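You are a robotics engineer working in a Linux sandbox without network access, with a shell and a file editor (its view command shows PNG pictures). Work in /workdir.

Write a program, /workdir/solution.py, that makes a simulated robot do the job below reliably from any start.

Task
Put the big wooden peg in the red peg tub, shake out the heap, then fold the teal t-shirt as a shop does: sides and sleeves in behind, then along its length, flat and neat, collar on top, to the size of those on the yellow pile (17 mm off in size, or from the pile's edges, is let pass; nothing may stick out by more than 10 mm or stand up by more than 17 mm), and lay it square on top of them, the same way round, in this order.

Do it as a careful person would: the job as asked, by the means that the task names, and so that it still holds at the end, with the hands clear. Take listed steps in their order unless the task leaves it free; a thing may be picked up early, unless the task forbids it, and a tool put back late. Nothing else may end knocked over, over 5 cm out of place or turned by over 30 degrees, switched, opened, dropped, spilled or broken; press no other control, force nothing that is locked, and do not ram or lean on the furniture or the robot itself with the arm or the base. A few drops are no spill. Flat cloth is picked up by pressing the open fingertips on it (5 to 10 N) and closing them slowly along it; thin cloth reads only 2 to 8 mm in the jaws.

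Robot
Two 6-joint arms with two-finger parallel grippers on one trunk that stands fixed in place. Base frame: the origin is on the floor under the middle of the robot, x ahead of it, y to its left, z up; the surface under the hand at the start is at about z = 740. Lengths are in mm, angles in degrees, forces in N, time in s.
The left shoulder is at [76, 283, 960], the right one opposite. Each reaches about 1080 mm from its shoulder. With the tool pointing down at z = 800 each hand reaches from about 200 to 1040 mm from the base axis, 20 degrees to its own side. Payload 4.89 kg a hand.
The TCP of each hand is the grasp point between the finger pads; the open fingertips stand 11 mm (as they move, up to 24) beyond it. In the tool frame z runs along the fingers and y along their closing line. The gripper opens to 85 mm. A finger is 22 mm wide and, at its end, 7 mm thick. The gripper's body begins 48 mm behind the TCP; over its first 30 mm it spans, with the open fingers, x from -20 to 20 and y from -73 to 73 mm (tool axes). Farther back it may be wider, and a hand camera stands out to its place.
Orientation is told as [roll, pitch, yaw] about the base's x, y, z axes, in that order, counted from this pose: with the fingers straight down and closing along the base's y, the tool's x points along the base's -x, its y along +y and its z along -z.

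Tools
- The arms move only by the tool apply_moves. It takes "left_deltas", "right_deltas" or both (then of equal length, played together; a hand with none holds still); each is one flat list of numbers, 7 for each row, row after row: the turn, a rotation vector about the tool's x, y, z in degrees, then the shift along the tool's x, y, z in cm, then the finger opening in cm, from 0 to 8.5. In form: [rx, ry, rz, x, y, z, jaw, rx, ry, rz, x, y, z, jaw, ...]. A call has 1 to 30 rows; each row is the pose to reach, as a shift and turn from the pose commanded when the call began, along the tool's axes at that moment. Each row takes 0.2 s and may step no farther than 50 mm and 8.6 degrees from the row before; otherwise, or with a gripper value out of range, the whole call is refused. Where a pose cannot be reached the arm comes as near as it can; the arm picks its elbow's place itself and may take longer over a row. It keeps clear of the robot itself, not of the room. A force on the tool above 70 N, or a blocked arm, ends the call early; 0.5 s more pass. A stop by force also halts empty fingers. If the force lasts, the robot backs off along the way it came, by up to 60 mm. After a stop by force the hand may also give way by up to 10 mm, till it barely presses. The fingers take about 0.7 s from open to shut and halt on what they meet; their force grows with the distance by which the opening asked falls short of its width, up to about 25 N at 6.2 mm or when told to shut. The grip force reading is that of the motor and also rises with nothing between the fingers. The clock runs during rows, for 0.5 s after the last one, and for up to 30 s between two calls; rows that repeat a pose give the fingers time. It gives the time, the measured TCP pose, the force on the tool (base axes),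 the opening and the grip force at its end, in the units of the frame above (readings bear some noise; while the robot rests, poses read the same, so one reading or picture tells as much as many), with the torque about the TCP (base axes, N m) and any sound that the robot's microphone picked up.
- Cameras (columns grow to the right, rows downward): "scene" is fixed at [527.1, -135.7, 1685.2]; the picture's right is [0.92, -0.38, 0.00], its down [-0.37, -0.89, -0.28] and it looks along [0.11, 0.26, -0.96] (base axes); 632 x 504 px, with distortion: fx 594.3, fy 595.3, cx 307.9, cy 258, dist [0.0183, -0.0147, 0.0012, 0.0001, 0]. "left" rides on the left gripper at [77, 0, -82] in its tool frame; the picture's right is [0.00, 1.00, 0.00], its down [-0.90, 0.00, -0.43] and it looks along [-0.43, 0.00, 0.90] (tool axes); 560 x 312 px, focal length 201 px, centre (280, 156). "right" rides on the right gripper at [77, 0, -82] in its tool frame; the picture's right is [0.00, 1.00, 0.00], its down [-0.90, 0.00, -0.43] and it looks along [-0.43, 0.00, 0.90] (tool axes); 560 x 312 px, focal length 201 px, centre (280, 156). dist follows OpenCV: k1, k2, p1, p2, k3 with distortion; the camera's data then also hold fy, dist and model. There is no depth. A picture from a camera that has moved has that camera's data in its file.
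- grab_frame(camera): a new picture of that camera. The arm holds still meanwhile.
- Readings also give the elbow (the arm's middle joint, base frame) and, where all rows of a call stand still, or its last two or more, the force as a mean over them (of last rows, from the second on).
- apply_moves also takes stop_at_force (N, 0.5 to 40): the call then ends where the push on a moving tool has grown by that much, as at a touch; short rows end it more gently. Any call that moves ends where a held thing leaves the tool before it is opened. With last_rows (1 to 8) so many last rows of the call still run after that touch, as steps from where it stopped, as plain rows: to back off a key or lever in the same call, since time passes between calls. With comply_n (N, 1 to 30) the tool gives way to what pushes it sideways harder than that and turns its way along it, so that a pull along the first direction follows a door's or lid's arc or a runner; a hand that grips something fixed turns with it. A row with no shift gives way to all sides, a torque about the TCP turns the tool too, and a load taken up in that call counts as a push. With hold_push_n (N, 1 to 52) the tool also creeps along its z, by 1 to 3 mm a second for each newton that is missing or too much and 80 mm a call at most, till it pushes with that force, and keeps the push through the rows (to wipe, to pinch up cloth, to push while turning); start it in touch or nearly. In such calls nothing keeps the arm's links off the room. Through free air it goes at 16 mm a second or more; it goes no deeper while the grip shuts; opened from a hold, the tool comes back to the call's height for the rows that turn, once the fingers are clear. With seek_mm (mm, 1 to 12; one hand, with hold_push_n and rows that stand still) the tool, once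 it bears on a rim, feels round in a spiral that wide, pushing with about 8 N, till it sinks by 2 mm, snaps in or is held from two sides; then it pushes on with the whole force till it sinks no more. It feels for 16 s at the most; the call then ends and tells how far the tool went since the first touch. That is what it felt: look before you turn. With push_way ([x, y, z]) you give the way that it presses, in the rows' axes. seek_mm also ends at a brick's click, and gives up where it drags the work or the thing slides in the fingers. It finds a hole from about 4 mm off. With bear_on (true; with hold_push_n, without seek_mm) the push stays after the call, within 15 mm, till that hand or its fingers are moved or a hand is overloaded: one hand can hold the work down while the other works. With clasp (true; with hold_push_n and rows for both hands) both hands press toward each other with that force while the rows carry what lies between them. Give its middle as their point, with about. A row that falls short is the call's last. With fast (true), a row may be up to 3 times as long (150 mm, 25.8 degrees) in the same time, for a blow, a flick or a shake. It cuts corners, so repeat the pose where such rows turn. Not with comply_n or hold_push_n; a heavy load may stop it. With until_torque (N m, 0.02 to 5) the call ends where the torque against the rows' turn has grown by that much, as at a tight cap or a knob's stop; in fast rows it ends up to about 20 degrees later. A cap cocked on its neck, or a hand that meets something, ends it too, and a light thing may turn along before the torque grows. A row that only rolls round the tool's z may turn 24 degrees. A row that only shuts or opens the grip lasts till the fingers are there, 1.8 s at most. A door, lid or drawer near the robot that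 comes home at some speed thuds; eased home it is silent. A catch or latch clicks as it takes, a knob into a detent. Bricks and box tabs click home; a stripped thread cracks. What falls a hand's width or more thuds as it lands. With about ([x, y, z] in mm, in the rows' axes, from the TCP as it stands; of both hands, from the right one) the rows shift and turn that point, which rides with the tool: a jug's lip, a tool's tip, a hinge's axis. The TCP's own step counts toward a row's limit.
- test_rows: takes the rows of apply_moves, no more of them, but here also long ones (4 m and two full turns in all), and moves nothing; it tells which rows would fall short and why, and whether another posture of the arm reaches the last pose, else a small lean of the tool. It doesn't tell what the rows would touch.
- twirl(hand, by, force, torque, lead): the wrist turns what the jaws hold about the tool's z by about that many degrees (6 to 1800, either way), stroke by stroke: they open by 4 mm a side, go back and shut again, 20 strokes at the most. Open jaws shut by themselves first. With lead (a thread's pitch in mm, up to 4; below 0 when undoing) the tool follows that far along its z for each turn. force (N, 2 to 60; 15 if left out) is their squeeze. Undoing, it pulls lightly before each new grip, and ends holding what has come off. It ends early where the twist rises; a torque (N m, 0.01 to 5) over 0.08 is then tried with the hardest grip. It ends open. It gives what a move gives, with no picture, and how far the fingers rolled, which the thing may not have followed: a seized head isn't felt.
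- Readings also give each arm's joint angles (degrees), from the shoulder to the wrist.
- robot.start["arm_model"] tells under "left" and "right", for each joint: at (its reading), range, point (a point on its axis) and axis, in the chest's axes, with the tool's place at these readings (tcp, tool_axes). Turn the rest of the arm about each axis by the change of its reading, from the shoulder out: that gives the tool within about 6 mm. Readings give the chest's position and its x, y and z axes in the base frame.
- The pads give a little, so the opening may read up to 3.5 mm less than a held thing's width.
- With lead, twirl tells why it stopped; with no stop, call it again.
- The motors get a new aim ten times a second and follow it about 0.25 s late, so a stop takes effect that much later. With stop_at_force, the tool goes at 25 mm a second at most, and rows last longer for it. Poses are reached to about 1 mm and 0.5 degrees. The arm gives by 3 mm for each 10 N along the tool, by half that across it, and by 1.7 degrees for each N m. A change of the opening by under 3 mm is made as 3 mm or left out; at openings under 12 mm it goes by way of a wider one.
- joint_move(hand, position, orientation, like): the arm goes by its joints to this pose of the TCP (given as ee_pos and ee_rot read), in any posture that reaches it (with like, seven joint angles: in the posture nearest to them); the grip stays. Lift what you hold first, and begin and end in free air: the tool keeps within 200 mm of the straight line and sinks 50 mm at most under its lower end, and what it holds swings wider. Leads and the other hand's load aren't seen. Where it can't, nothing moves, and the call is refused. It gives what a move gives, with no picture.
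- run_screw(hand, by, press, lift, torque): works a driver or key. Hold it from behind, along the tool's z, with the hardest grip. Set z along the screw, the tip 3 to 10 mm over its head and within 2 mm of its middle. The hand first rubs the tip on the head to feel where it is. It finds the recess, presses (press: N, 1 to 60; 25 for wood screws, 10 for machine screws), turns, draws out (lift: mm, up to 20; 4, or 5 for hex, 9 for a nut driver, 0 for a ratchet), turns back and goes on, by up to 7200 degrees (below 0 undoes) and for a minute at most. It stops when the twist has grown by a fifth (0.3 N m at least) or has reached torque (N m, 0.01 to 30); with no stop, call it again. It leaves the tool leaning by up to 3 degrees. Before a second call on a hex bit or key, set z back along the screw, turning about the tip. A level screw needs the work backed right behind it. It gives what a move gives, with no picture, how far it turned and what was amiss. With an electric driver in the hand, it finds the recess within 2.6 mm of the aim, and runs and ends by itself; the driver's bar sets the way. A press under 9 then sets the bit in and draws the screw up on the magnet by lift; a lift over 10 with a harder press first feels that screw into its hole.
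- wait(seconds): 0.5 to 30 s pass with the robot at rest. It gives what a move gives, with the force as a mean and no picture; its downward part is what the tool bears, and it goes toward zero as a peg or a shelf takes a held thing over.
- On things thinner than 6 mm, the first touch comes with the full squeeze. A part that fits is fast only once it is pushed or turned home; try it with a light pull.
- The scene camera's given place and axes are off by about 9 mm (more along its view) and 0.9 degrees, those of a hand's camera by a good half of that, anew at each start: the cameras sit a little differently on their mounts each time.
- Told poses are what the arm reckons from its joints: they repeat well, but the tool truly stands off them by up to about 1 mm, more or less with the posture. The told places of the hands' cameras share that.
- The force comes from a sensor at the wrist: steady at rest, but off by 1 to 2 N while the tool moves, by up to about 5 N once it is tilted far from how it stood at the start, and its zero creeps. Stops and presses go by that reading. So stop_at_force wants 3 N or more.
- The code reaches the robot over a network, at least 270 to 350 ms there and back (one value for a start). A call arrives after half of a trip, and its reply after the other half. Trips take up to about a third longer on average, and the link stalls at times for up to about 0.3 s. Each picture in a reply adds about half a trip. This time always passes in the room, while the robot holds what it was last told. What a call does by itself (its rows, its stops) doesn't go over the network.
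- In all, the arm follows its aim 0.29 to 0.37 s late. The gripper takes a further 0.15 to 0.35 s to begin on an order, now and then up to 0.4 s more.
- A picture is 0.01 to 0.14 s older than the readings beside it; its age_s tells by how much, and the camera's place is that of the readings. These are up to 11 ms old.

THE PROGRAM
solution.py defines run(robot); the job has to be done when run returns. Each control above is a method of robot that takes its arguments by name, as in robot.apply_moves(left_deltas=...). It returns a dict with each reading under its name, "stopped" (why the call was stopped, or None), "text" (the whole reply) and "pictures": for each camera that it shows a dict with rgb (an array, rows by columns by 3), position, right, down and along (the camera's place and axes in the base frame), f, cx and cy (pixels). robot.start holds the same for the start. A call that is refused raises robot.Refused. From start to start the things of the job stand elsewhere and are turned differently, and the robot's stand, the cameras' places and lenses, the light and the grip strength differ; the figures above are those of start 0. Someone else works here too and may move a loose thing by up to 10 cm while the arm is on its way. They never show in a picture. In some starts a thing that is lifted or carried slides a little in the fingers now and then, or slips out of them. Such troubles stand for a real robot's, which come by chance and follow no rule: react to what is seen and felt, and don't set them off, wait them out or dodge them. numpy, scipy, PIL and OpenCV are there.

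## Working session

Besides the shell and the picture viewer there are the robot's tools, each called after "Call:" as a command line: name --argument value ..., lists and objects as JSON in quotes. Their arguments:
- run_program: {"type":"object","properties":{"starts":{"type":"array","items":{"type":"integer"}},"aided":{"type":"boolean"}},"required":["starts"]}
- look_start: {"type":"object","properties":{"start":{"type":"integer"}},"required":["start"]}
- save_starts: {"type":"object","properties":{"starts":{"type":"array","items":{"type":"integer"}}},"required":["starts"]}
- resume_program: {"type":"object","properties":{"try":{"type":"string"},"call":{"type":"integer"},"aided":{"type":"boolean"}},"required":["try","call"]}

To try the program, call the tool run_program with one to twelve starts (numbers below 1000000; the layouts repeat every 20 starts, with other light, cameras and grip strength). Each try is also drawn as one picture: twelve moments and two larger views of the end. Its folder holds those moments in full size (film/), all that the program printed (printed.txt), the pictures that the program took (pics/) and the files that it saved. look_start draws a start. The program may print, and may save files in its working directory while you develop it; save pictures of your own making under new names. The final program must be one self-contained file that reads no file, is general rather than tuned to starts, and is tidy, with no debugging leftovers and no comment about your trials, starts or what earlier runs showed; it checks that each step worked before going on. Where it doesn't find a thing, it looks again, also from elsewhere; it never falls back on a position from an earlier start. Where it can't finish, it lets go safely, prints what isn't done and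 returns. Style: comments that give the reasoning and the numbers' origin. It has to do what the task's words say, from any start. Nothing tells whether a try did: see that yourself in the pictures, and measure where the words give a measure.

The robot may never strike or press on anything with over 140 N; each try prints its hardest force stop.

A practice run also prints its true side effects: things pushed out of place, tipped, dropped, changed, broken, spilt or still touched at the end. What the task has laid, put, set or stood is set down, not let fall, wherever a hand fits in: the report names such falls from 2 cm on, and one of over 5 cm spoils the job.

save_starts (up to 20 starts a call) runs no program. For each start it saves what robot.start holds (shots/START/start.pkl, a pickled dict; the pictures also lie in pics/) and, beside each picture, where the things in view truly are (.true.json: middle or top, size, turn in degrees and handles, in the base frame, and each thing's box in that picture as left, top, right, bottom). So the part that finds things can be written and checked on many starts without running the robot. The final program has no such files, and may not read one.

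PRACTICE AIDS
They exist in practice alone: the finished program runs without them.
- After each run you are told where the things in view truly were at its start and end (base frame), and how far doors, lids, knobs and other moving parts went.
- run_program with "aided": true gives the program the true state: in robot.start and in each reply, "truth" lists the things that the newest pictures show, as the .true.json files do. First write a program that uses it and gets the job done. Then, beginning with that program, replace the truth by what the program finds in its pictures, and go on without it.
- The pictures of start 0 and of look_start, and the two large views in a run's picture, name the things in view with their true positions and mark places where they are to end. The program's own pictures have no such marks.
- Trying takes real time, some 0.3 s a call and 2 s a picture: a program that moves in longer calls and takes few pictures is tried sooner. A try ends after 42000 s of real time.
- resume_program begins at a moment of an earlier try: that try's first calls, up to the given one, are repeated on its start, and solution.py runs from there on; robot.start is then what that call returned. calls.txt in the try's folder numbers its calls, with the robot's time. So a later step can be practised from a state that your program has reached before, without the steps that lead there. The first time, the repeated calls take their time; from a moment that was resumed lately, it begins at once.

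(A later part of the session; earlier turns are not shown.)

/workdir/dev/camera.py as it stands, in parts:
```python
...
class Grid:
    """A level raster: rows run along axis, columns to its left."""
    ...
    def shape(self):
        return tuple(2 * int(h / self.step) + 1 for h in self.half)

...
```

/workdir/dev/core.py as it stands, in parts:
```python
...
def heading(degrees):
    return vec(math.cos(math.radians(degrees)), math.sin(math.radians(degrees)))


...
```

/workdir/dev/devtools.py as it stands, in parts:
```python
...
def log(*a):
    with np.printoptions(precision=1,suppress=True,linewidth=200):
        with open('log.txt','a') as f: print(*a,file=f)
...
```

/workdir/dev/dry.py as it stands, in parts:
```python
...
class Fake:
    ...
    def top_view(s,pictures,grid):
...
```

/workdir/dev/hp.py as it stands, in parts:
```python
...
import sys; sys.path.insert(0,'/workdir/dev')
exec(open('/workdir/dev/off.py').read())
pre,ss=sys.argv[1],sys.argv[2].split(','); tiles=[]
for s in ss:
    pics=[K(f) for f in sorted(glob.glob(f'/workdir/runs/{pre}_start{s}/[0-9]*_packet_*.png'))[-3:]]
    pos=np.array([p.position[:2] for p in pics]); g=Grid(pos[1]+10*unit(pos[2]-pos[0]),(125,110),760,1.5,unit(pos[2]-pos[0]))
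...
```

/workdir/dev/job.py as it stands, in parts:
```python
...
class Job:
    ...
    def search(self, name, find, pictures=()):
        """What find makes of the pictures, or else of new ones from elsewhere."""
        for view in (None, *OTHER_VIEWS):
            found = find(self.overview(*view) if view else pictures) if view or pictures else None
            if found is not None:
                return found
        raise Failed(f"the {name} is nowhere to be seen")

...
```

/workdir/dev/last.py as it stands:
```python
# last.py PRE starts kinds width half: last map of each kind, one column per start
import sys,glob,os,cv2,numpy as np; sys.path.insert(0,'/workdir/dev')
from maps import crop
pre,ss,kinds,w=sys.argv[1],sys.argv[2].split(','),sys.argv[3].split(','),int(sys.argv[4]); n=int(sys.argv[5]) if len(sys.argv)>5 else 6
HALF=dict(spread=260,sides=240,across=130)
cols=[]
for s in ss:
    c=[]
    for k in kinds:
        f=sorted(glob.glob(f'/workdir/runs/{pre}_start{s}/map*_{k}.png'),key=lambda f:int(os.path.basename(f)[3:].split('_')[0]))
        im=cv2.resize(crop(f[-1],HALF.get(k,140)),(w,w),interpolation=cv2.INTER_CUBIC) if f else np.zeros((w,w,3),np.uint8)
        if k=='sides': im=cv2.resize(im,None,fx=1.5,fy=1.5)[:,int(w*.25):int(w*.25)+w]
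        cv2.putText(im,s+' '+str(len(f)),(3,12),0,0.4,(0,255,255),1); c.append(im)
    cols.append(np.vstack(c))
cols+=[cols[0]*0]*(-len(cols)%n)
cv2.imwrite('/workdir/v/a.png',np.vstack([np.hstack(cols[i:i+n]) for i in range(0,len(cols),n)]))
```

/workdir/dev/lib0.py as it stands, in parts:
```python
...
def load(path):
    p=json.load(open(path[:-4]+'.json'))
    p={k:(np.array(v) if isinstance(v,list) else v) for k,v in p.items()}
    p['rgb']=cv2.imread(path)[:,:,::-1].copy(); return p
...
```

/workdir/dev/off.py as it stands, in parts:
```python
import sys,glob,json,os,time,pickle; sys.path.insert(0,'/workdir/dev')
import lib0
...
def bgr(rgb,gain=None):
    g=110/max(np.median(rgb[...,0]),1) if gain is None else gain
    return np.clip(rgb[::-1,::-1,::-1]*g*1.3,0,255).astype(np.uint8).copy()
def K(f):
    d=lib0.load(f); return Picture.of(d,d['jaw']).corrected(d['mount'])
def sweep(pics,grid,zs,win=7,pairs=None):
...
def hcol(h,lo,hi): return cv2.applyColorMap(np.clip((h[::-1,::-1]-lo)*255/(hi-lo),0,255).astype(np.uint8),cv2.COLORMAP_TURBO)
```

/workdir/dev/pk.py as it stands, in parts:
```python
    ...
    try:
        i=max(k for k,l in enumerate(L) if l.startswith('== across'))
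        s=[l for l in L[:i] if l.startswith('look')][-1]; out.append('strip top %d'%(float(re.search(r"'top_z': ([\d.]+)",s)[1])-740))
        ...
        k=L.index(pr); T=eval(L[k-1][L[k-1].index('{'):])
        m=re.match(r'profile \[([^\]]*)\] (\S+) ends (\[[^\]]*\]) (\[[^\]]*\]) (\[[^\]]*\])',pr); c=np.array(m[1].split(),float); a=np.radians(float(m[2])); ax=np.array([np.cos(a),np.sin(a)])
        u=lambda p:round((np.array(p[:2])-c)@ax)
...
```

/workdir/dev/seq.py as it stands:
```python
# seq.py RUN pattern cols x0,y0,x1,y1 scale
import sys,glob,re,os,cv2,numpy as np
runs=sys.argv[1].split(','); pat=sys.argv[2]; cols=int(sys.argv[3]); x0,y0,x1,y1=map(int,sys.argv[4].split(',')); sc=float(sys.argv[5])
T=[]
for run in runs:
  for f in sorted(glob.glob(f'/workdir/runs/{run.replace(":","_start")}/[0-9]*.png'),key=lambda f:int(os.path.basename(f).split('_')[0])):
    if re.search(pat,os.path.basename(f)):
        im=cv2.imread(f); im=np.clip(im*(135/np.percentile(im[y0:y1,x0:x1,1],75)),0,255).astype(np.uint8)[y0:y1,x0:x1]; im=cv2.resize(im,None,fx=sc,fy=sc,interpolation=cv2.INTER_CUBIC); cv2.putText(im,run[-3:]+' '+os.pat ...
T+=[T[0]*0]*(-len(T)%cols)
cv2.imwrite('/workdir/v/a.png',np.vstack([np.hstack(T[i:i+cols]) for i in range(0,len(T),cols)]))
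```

View /workdir/v/a.png

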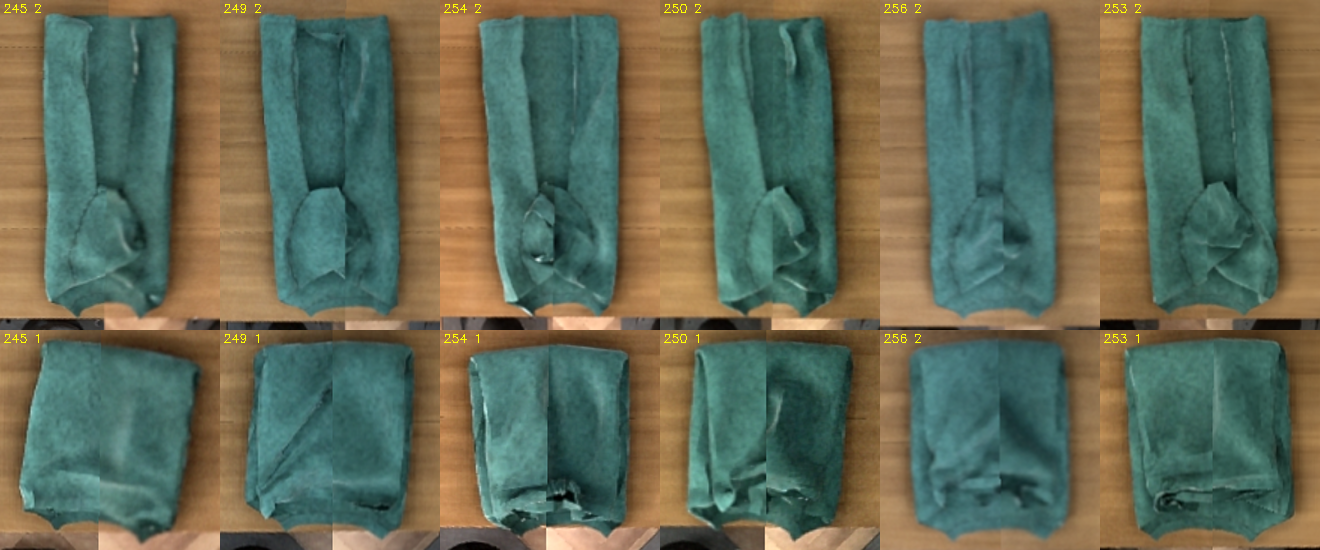

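```bash
cd /workdir; for s in 256 253 254; do f=$(ls runs/019_start$s/*_first_right.json | tail -1); python3 -c "
import json;print(json.load(open('$f'))['tee'])"; done; grep -h FIRST runs/019_start*/log.txt | cut -c1-220; python3 - <<EOF
import json
print([t for t in json.load(open('/workdir/shots/0/pics/000_scene.true.json'))] if 0 else '')
import glob
f=glob.glob('/workdir/shots/0/pics/*scene*.true.json')[0]
d=json.load(open(f)); 
for t in (d if isinstance(d,list) else d.get('things',d)): 
    if 'ellow' in str(t): print(t)
EOF
```

```text
{'name': 'teal t-shirt', 'centre': [625.0, -277.0, 806.0], 'corners': [[755.0, -314.0, 810.0], [686.0, -158.0, 799.0], [505.0, -227.0, 808.0], [566.0, -393.0, 811.0]], 'top_z': 825.0, 'own_corners': [[704.0, -208.0, 800.0], [714.0, -278.0, 793.0], [620.0, -225.0, 806.0], [660.0, -300.0, 800.0]], 'lies_open': 0.27, 'neck': [734.0, -243.0, 793.0]}
{'name': 'teal t-shirt', 'centre': [598.0, -447.0, 805.0], 'corners': [[725.0, -389.0, 813.0], [531.0, -327.0, 799.0], [483.0, -506.0, 798.0], [668.0, -558.0, 809.0]], 'top_z': 828.0, 'own_corners': [[707.0, -426.0, 803.0], [666.0, -500.0, 805.0], [619.0, -460.0, 812.0], [600.0, -497.0, 808.0]], 'lies_open': 0.28, 'neck': [709.0, -458.0, 793.0]}
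{'name': 'teal t-shirt', 'centre': [625.0, -252.0, 808.0], 'corners': [[725.0, -192.0, 814.0], [548.0, -148.0, 800.0], [526.0, -335.0, 808.0], [704.0, -352.0, 801.0]], 'top_z': 841.0, 'own_corners': [[721.0, -238.0, 794.0], [721.0, -309.0, 799.0], [617.0, -242.0, 801.0], [656.0, -221.0, 811.0]], 'lies_open': 0.25, 'neck': [717.0, -277.0, 795.0]}
FIRST {'far': [104, 91, 93], 'near': [107, 112, 107], 'left': [89, 90, 90, 92, 95, 93, 93], 'right': [102, 102, 103, 102, 100, 97, 85], 'top': 831.0}
FIRST {'far': [95, 86, 94], 'near': [106, 110, 105], 'left': [106, 105, 105, 98, 97, 90, 84], 'right': [86, 88, 89, 89, 87, 88, 82], 'top': 833.0}
FIRST {'far': [106, 101, 107], 'near': [118, 118, 110], 'left': [97, 99, 101, 103, 103, 102, 79], 'right': [103, 99, 98, 98, 98, 99, 96], 'top': 832.0}
FIRST {'far': [97, 99, 100], 'near': [106, 102, 97], 'left': [78, 84, 89, 92, 92, 91, 88], 'right': [107, 107, 106, 105, 102, 100, 96], 'top': 831.0}
FIRST {'far': [99, 99, 101], 'near': [114, 114, 112], 'left': [99, 96, 93, 93, 92, 87, 84], 'right': [88, 91, 95, 98, 99, 100, 97], 'top': 833.0}
FIRST {'far': [92, 95, 100], 'near': [107, 106, 100], 'left': [100, 100, 102, 103, 102, 99, 98], 'right': [92, 88, 91, 91, 85, 74, 59], 'top': 842.0}
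FIRST {'far': [98, 102, 98], 'near': [101, 104, 101], 'left': [94, 94, 93, 94, 93, 87, 82], 'right': [90, 90, 90, 89, 86, 77, 68], 'top': 841.0}
FIRST {'far': [110, 104, 111], 'near': [115, 114, 110], 'left': [88, 86, 88, 89, 89, 91, 91], 'right': [101, 101, 100, 100, 101, 99, 95], 'top': 828.0}
FIRST {'far': [99, 92, 108], 'near': [97, 98, 95], 'left': [92, 93, 93, 92, 94, 94, 82], 'right': [95, 95, 96, 96, 92, 92, 90], 'top': 841.0}
FIRST {'far': [115, 103, 109], 'near': [111, 116, 109], 'left': [87, 88, 91, 91, 91, 91, 91], 'right': [95, 94, 94, 92, 91, 90, 84], 'top': 825.0}

{'name': 'folded yellow t-shirt', 'centre': [703.0, -410.0, 781.0], 'size': [189.0, 229.0, 21.0], 'yaw': -80.0, 'tilt': 0, 'foot_top_z': [771.0, 791.0], 'box': [533, 500, 549, 520]}
{'name': 'folded yellow t-shirt', 'centre': [699.0, -417.0, 760.0], 'size': [189.0, 229.0, 21.0], 'yaw': -83.0, 'tilt': 0, 'foot_top_z': [750.0, 771.0]}
```

```bash
cd /workdir; for s in 241 242 243 245 247 249 250 253 254 256; do echo == $s $(grep -o 'HEM_SLACK.*' runs/019_start$s/log.txt | cut -d' ' -f2); python3 - <<EOF
import re
L=open('/workdir/runs/019_start$s/log.txt').read().split('\n')
i=max(k for k,l in enumerate(L) if l.startswith('== pile'))
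for l in L[i:]:
    if l.startswith('== first'): break
    if 'carried' in l: print('  ',re.findall(r'F\[[^\]]*\] gap [\d.]+',l))
    if 'wider' in l or 'not arr' in l: print(l[:110])
EOF
done; python3 dev/last.py 019 241,242,243,247,244,251 sides,across 220
```

```text
== 241 16
   ['F[-1.8, -0.4, 0.0] gap 6.5', 'F[-0.3, -0.2, -0.3] gap 6.8']
  not arrived: stopped in row 13 (right hand): the force on the tool changed by as much as was asked; the comm
   ['F[-1.6, -3.1, 0.4] gap 6.5', 'F[-0.1, 2.3, -0.3] gap 7.2']
wider 18.8
   ['F[-1.1, -1.6, 0.3] gap 6.5', 'F[0.2, 1.3, 0.0] gap 6.8']
   ['F[-2.0, -2.8, 0.4] gap 6.5', 'F[0.5, 3.5, -0.3] gap 7.2']
== 242 0
   ['F[-2.7, -0.5, 0.1] gap 6.6', 'F[-1.0, -0.4, -0.1] gap 6.6']
  not arrived: stopped in row 9 (right hand): the force on the tool changed by as much as was asked; the comma
   ['F[-3.1, -3.2, -0.1] gap 7.0', 'F[-1.2, 2.0, 0.4] gap 6.6']
wider 10.4
   ['F[-2.9, -1.0, 0.4] gap 6.6', 'F[-1.6, 1.2, 0.2] gap 6.6']
   ['F[-1.7, -3.9, 0.0] gap 7.0', 'F[-2.2, 2.2, 0.5] gap 6.6']
== 243 0
   ['F[0.2, 1.2, 1.3] gap 7.9', 'F[-0.6, 0.3, -2.1] gap 5.6']
  not arrived: stopped in row 7 (left hand): the force on the tool changed by as much as was asked; the comman
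   ['F[0.2, -0.9, 1.9] gap 7.9', 'F[-1.0, 1.5, -2.0] gap 5.6']
wider 6.5
   ['F[-1.7, -0.4, 3.6] gap 7.9', 'F[0.0, 2.3, -2.6] gap 5.6']
   ['F[-1.1, 0.1, 2.9] gap 7.6', 'F[-0.8, 1.0, -1.7] gap 5.6']
== 245 0
   ['F[1.6, -2.4, -2.0] gap 6.3', 'F[3.1, 0.2, -4.4] gap 6.9']
  not arrived: stopped in row 10 (right hand): the force on the tool changed by as much as was asked; the comm
   ['F[1.9, -4.2, -1.7] gap 6.3', 'F[4.0, 3.0, -4.0] gap 6.9']
wider 12.3
   ['F[0.8, -3.0, -1.6] gap 5.9', 'F[2.5, 1.7, -4.5] gap 6.3']
   ['F[2.1, -5.0, -1.0] gap 6.3', 'F[-0.5, 2.6, -3.1] gap 6.9']
== 247 10
   ['F[1.0, 2.7, 4.1] gap 6.7', 'F[-0.4, -0.6, -1.0] gap 6.3']
  not arrived: stopped in row 9 (right hand): the force on the tool changed by as much as was asked; the comma
   ['F[1.1, 0.4, 3.9] gap 6.7', 'F[-0.2, 1.5, -0.6] gap 6.3']
wider 9.6
   ['F[1.1, 2.3, 4.2] gap 6.7', 'F[-0.3, 1.7, -0.2] gap 6.3']
   ['F[-0.2, 0.1, 3.4] gap 6.7', 'F[-1.1, 1.9, 0.0] gap 6.3']
== 249 10
   ['F[-0.4, 1.1, 0.9] gap 7.1', 'F[-0.4, 2.5, -2.4] gap 4.8']
  not arrived: stopped in row 10 (left hand): the force on the tool changed by as much as was asked; the comma
   ['F[0.0, -1.4, 0.4] gap 7.1', 'F[-1.0, 3.7, -2.4] gap 4.8']
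wider 11.7
   ['F[-1.0, -0.5, 1.0] gap 7.1', 'F[-0.2, 3.6, -2.7] gap 4.8']
   ['F[0.5, -3.6, 1.5] gap 7.1', 'F[-0.7, 5.7, -1.7] gap 4.8']
== 250 22
   ['F[-2.9, 2.1, 0.4] gap 6.4', 'F[1.3, 1.2, -1.2] gap 6.4']
  not arrived: stopped in row 13 (right hand): the force on the tool changed by as much as was asked; the comm
   ['F[-3.1, -0.3, 0.8] gap 6.4', 'F[1.7, 4.0, -1.6] gap 6.8']
wider 17.8
   ['F[-2.9, 0.2, 1.7] gap 6.4', 'F[1.7, 2.5, -0.7] gap 6.8']
   ['F[-2.5, -1.5, 1.0] gap 6.4', 'F[1.5, 4.5, -0.5] gap 6.8']
== 253 10
   ['F[-0.4, 0.1, -1.7] gap 6.8', 'F[0.0, 1.2, 1.7] gap 6.8']
  not arrived: stopped in row 14 (left hand): the force on the tool changed by as much as was asked; the comma
   ['F[-0.2, -3.1, -2.4] gap 6.5', 'F[0.4, 3.9, 2.0] gap 6.8']
wider 20.7
   ['F[-0.2, -1.1, -1.6] gap 6.5', 'F[0.9, 3.5, 2.2] gap 6.5']
   ['F[-0.5, -1.3, -0.5] gap 5.9', 'F[0.1, 3.2, 1.8] gap 6.5']
== 254 16
   ['F[0.7, -1.1, -3.7] gap 6.1', 'F[-0.8, 1.2, -1.5] gap 6.7']
  not arrived: stopped in row 13 (left hand): the force on the tool changed by as much as was asked; the comma
   ['F[0.7, -4.3, -3.5] gap 6.1', 'F[-0.7, 4.1, -1.3] gap 6.7']
wider 21.0
   ['F[0.6, -3.3, -2.8] gap 6.1', 'F[0.4, 3.4, -1.6] gap 6.7']
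   ['F[-0.6, -3.7, -1.6] gap 6.1', 'F[-1.1, 3.8, -0.2] gap 6.7']
== 256 16
   ['F[0.4, -0.2, -1.4] gap 6.5', 'F[-3.5, 1.3, 3.1] gap 7.2']
   ['F[1.3, -3.8, -2.1] gap 6.5', 'F[-3.8, 5.4, 3.2] gap 7.2']
wider 22.9
   ['F[0.8, -3.0, -2.1] gap 6.1', 'F[-4.4, 4.5, 1.4] gap 6.8']
   ['F[1.4, -3.7, 0.0] gap 6.1', 'F[-3.3, 4.4, 0.6] gap 6.8']
```

View /workdir/v/a.png

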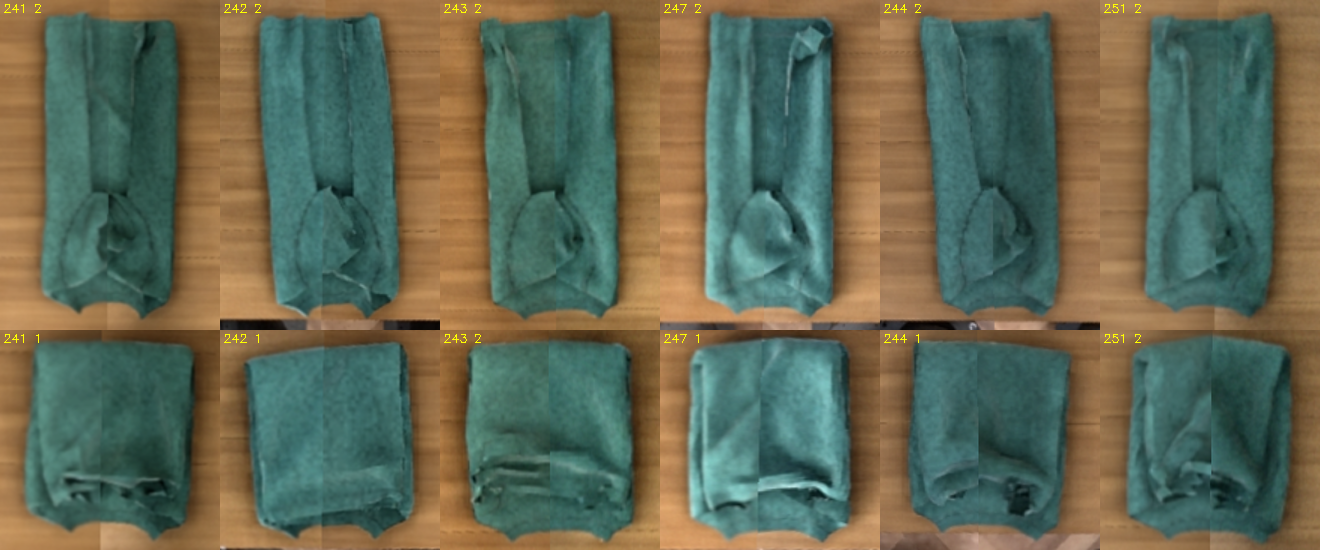

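```bash
cd /workdir; python3 dev/seq.py 019:256,019:250,019:247,019:249 'pinch|hang|laid' 6 130,60,430,300 0.8
```

```text
(no output)
```

View /workdir/v/a.png

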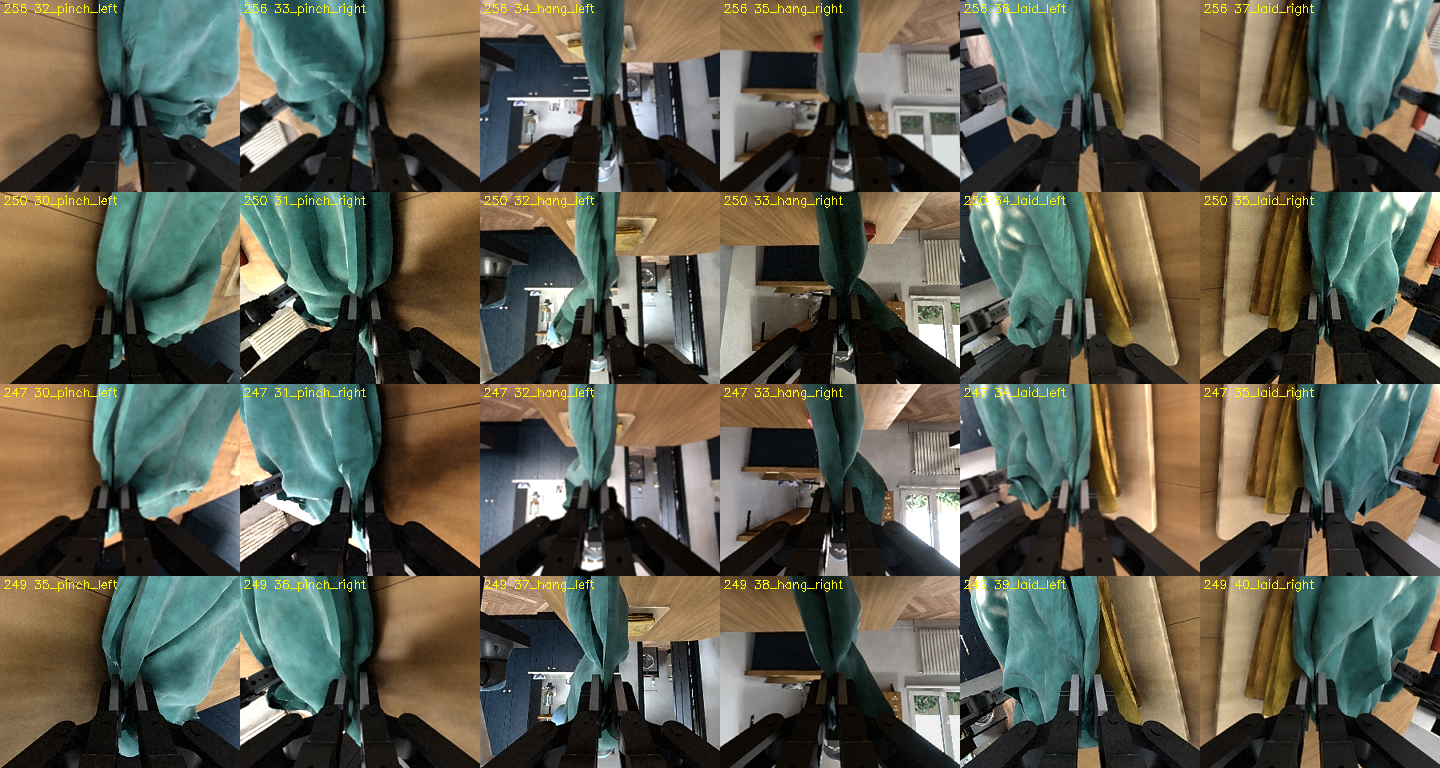

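```bash
cd /workdir; for s in 256 253 241 250 247 249; do echo == $s; grep -E '^shoulders|pressed|shut gap' runs/019_start$s/log.txt | sed 's/array//g' | cut -c1-170; done; python3 dev/seq.py 019:250,019:247,019:249,019:256 'packet' 6 100,0,460,200 0.66
```

```text
== 256
shoulders [('l', ([55., 78.]), -164, ([13., -0.])), ('r', ([ 55., -77.]), 166, ([1., 4.]))]
      l pressed 8.5 gap 57.2 tilt 4 in 8.7 out 3.9 Fz 7.1 Fout -0.3 arm 22 
      l shut gap 6.8 tilt 30 in 8.5 out 1.6 Fz 6.7 Fout 1.2 arm -14 
      r pressed 8.2 gap 56.8 tilt 4 in 8.3 out 3.9 Fz 5.2 Fout 0.9 arm 55 
      r shut gap 7.6 tilt 30 in 8.3 out 0.9 Fz 7.7 Fout 0.8 arm -54 
== 253
shoulders [('l', ([55., 81.]), -162, ([ 1., -4.])), ('r', ([ 55., -81.]), 168, ([5., 3.]))]
      l pressed 8.6 gap 54.3 tilt 3 in 8.8 out 5.2 Fz 5.8 Fout 1.2 arm 64 
      l shut gap 7.3 tilt 29 in 8.5 out 1.5 Fz 5.8 Fout 2.4 arm 29 
      r pressed 8.9 gap 54.0 tilt 4 in 9.0 out 4.6 Fz 5.7 Fout 0.4 arm 22 
      r shut gap 6.8 tilt 30 in 9.2 out 2.4 Fz 7.8 Fout 0.1 arm -64 
== 241
shoulders [('l', ([50., 82.]), -159, ([ 1., -3.])), ('r', ([ 55., -83.]), 161, ([1., 3.]))]
      l pressed 9.3 gap 56.4 tilt 4 in 9.3 out 4.9 Fz 6.3 Fout 0.8 arm 46 
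      l shut gap 6.8 tilt 30 in 7.7 out 0.8 Fz 5.5 Fout 1.9 arm 1 
      r pressed 9.4 gap 56.8 tilt 4 in 9.5 out 5.3 Fz 6.0 Fout -0.4 arm 15 
      r shut gap 7.2 tilt 30 in 8.2 out 1.1 Fz 7.4 Fout 2.2 arm -7 
== 250
shoulders [('l', ([50., 73.]), -159, ([ 1., -3.])), ('r', ([ 54., -75.]), 161, ([-6.,  6.]))]
      l pressed 9.7 gap 59.6 tilt 4 in 9.9 out 4.9 Fz 6.4 Fout 0.3 arm 30 
      l shut gap 6.8 tilt 30 in 9.1 out 2.2 Fz 4.5 Fout 2.9 arm 8 
      r pressed 10.0 gap 59.2 tilt 4 in 10.1 out 5.1 Fz 5.3 Fout -0.5 arm 18 
      r shut gap 6.8 tilt 31 in 9.7 out 2.6 Fz 7.2 Fout 1.3 arm -26 
== 247
shoulders [('l', ([55., 81.]), -165, ([ 1., -4.])), ('r', ([ 55., -81.]), 165, ([1., 4.]))]
      l pressed 8.1 gap 54.4 tilt 4 in 8.3 out 3.9 Fz 6.3 Fout 0.9 arm 37 
      l shut gap 7.1 tilt 30 in 8.4 out 1.4 Fz 8.1 Fout 2.5 arm -15 
      r pressed 8.2 gap 54.8 tilt 4 in 8.5 out 3.9 Fz 6.5 Fout 0.5 arm 36 
      r shut gap 6.7 tilt 30 in 8.5 out 1.7 Fz 7.8 Fout 2.7 arm -8 
== 249
shoulders [('l', ([51., 81.]), -158, ([ 1., -4.])), ('r', ([ 55., -82.]), 162, ([1., 4.]))]
      l pressed 8.9 gap 53.6 tilt 4 in 8.8 out 4.6 Fz 4.5 Fout 0.5 arm 28 
      l shut gap 7.6 tilt 30 in 10.0 out 2.8 Fz 6.6 Fout 2.2 arm -14 
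      r pressed 9.3 gap 53.6 tilt 4 in 9.2 out 5.0 Fz 5.8 Fout -0.2 arm 9 
      r shut gap 6.9 tilt 30 in 8.3 out 1.4 Fz 5.4 Fout 0.9 arm -15 
```

View /workdir/v/a.png

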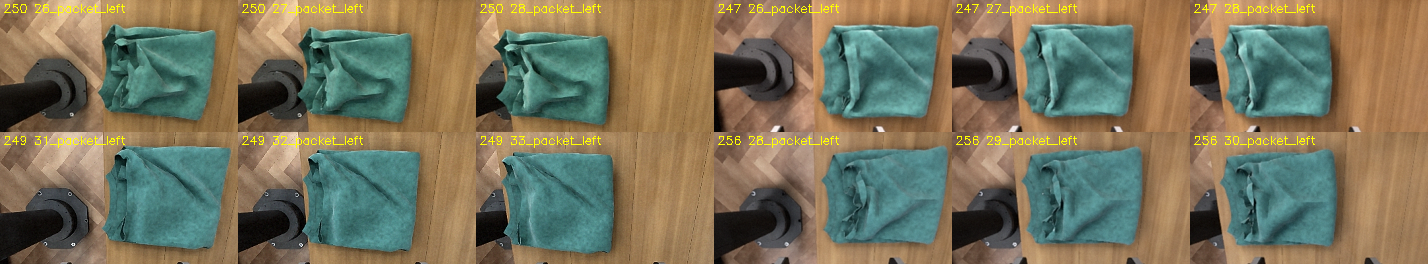

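```bash
cd /workdir; cat > dev/sl.py <<'EOF'
# sl.py PRE starts: sleeve region of the strips after each side fold, from the nearer camera, with stereo heights
import sys; sys.path.insert(0,'/workdir/dev')
exec(open('/workdir/dev/off.py').read())
import re
pre,ss=sys.argv[1],sys.argv[2].split(','); tiles=[]
for s in ss:
    run=f'/workdir/runs/{pre}_start{s}'; fs=sorted(glob.glob(f'{run}/[0-9]*_sides_*.png'))
    L=open(run+'/log.txt').read().split('\n'); i=[k for k,l in enumerate(L) if l.startswith('== across')][0]
    m=re.match(r'profile \[([^\]]*)\] (\S+)',L[i-1]); c=np.array(m[1].split(),float); ax=heading(float(m[2])); col=[]
    for pair,k in ((fs[:2],1),(fs[-2:],1)):
        pics=[K(f) for f in pair]; g=Grid(c+ax*110,(110,115),757,1.0,ax)
        col.append(bgr(top_view(pics[k:k+1],g)[0],1.1))
    g=replace(g,step=2.0); h,q=sweep(pics,g,np.arange(738,800,1.5),win=6); hm=ndimage.median_filter(h,3)-740
    col.append(cv2.resize(hcol(hm,0,50),col[0].shape[1::-1]))
    im=np.vstack(col); cv2.putText(im,s,(3,14),0,0.5,(0,255,255),1); tiles.append(im)
tiles+=[tiles[0]*0]*(-len(tiles)%6)
cv2.imwrite('/workdir/v/a.png',np.vstack([np.hstack(tiles[i:i+6]) for i in range(0,len(tiles),6)]))
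EOF
python3 dev/sl.py 019 245,256,253,241,254,251; for s in 245 256 253 241 254 251; do grep -E "^fold side|pinched|^look" runs/019_start$s/log.txt | sed -n '/^fold side/,$p' | head -6 | sed 's/array//g' | python3 -c "
import sys,re
for l in sys.stdin:
    if l.startswith('fold'): print('$s',l.strip()[10:],end=' ')
    elif 'pinched' in l: print(re.findall(r'gap ([\d.]+)',l),end=' ')
    else: print('top',float(re.search(r'top_z.: ([\d.]+)',l)[1])-740)
"; done
```

```text
245 -1.0 538.0 92 [('l', ([ 385., -152.]), -1, ([12., -0.]), ([  2., -33.])), ('r', ([ 119., -240.]), -1, ([0., 0.]), ([  4., -11.]))] ['4.0', '2.6'] top 25.0
245 1.0 3098.0 96 [('l', ([355., 154.]), -1, ([-0.,  0.]), ([-0., 31.])), ('r', ([112., 244.]), 9, ([36.,  6.]), ([-1., 31.]))] ['3.6', '2.0'] top 25.0
256 -1.0 248.0 91 [('l', ([ 385., -151.]), 2, ([0., 0.]), ([  1., -29.])), ('r', ([ 123., -241.]), 2, ([0., 0.]), ([ 11., -18.]))] ['2.9', '2.9'] top 25.0
256 1.0 400.0 97 [('l', ([385., 155.]), 2, ([ 0., -0.]), ([-1., 30.])), ('r', ([118., 240.]), 2, ([20.,  1.]), ([-1., 30.]))] ['2.5', '2.1'] top 34.0
253 -1.0 0.0 92 [('r', ([ 385., -156.]), 1, ([0., 0.]), ([ -0., -30.])), ('l', ([ 112., -191.]), 1, ([0., 0.]), ([ -0., -30.]))] ['4.3', '3.5'] top 44.0
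253 1.0 405.0 89 [('r', ([385., 156.]), 1, ([ 0., -0.]), ([-4., 32.])), ('l', ([117., 246.]), 11, ([4., 1.]), ([ 2., 22.]))] ['3.2', '3.2'] top 37.0
241 -1.0 697.0 92 [('l', ([ 385., -153.]), -1, ([20., -0.]), ([  0., -31.])), ('r', ([ 114., -237.]), -1, ([ 4., -0.]), ([  2., -13.]))] ['4.0', '2.9'] top 27.0
241 1.0 1400.0 94 [('l', ([385., 158.]), -1, ([ 4., -0.]), ([ 9., 25.])), ('r', ([124., 235.]), -1, ([36., -1.]), ([ 1., 31.]))] ['2.1', '1.5'] top 36.0
254 -1.0 2998.0 91 [('l', ([ 385., -149.]), 3, ([0., 0.]), ([ -1., -31.])), ('r', ([ 126., -212.]), -7, ([-12.,   2.]), ([  4., -24.]))] ['1.9', '2.4'] top 32.0
254 1.0 81.0 98 [('l', ([385., 151.]), 3, ([-4., -0.]), ([-2., 30.])), ('r', ([123., 202.]), 3, ([8., 0.]), ([-2., 30.]))] ['2.9', '3.5'] top 44.0
251 -1.0 2836.0 92 [('l', ([ 385., -154.]), 0, ([0., 0.]), ([  1., -31.])), ('r', ([ 128., -215.]), 0, ([16., -0.]), ([  3., -22.]))] ['2.8', '3.2'] top 36.0
251 1.0 1118.0 97 [('r', ([382., 152.]), 10, ([28.,  5.]), ([-0., 29.])), ('l', ([114., 238.]), 0, ([-4.,  0.]), ([ 4., 28.]))] ['2.0', '3.6'] top 48.0
```

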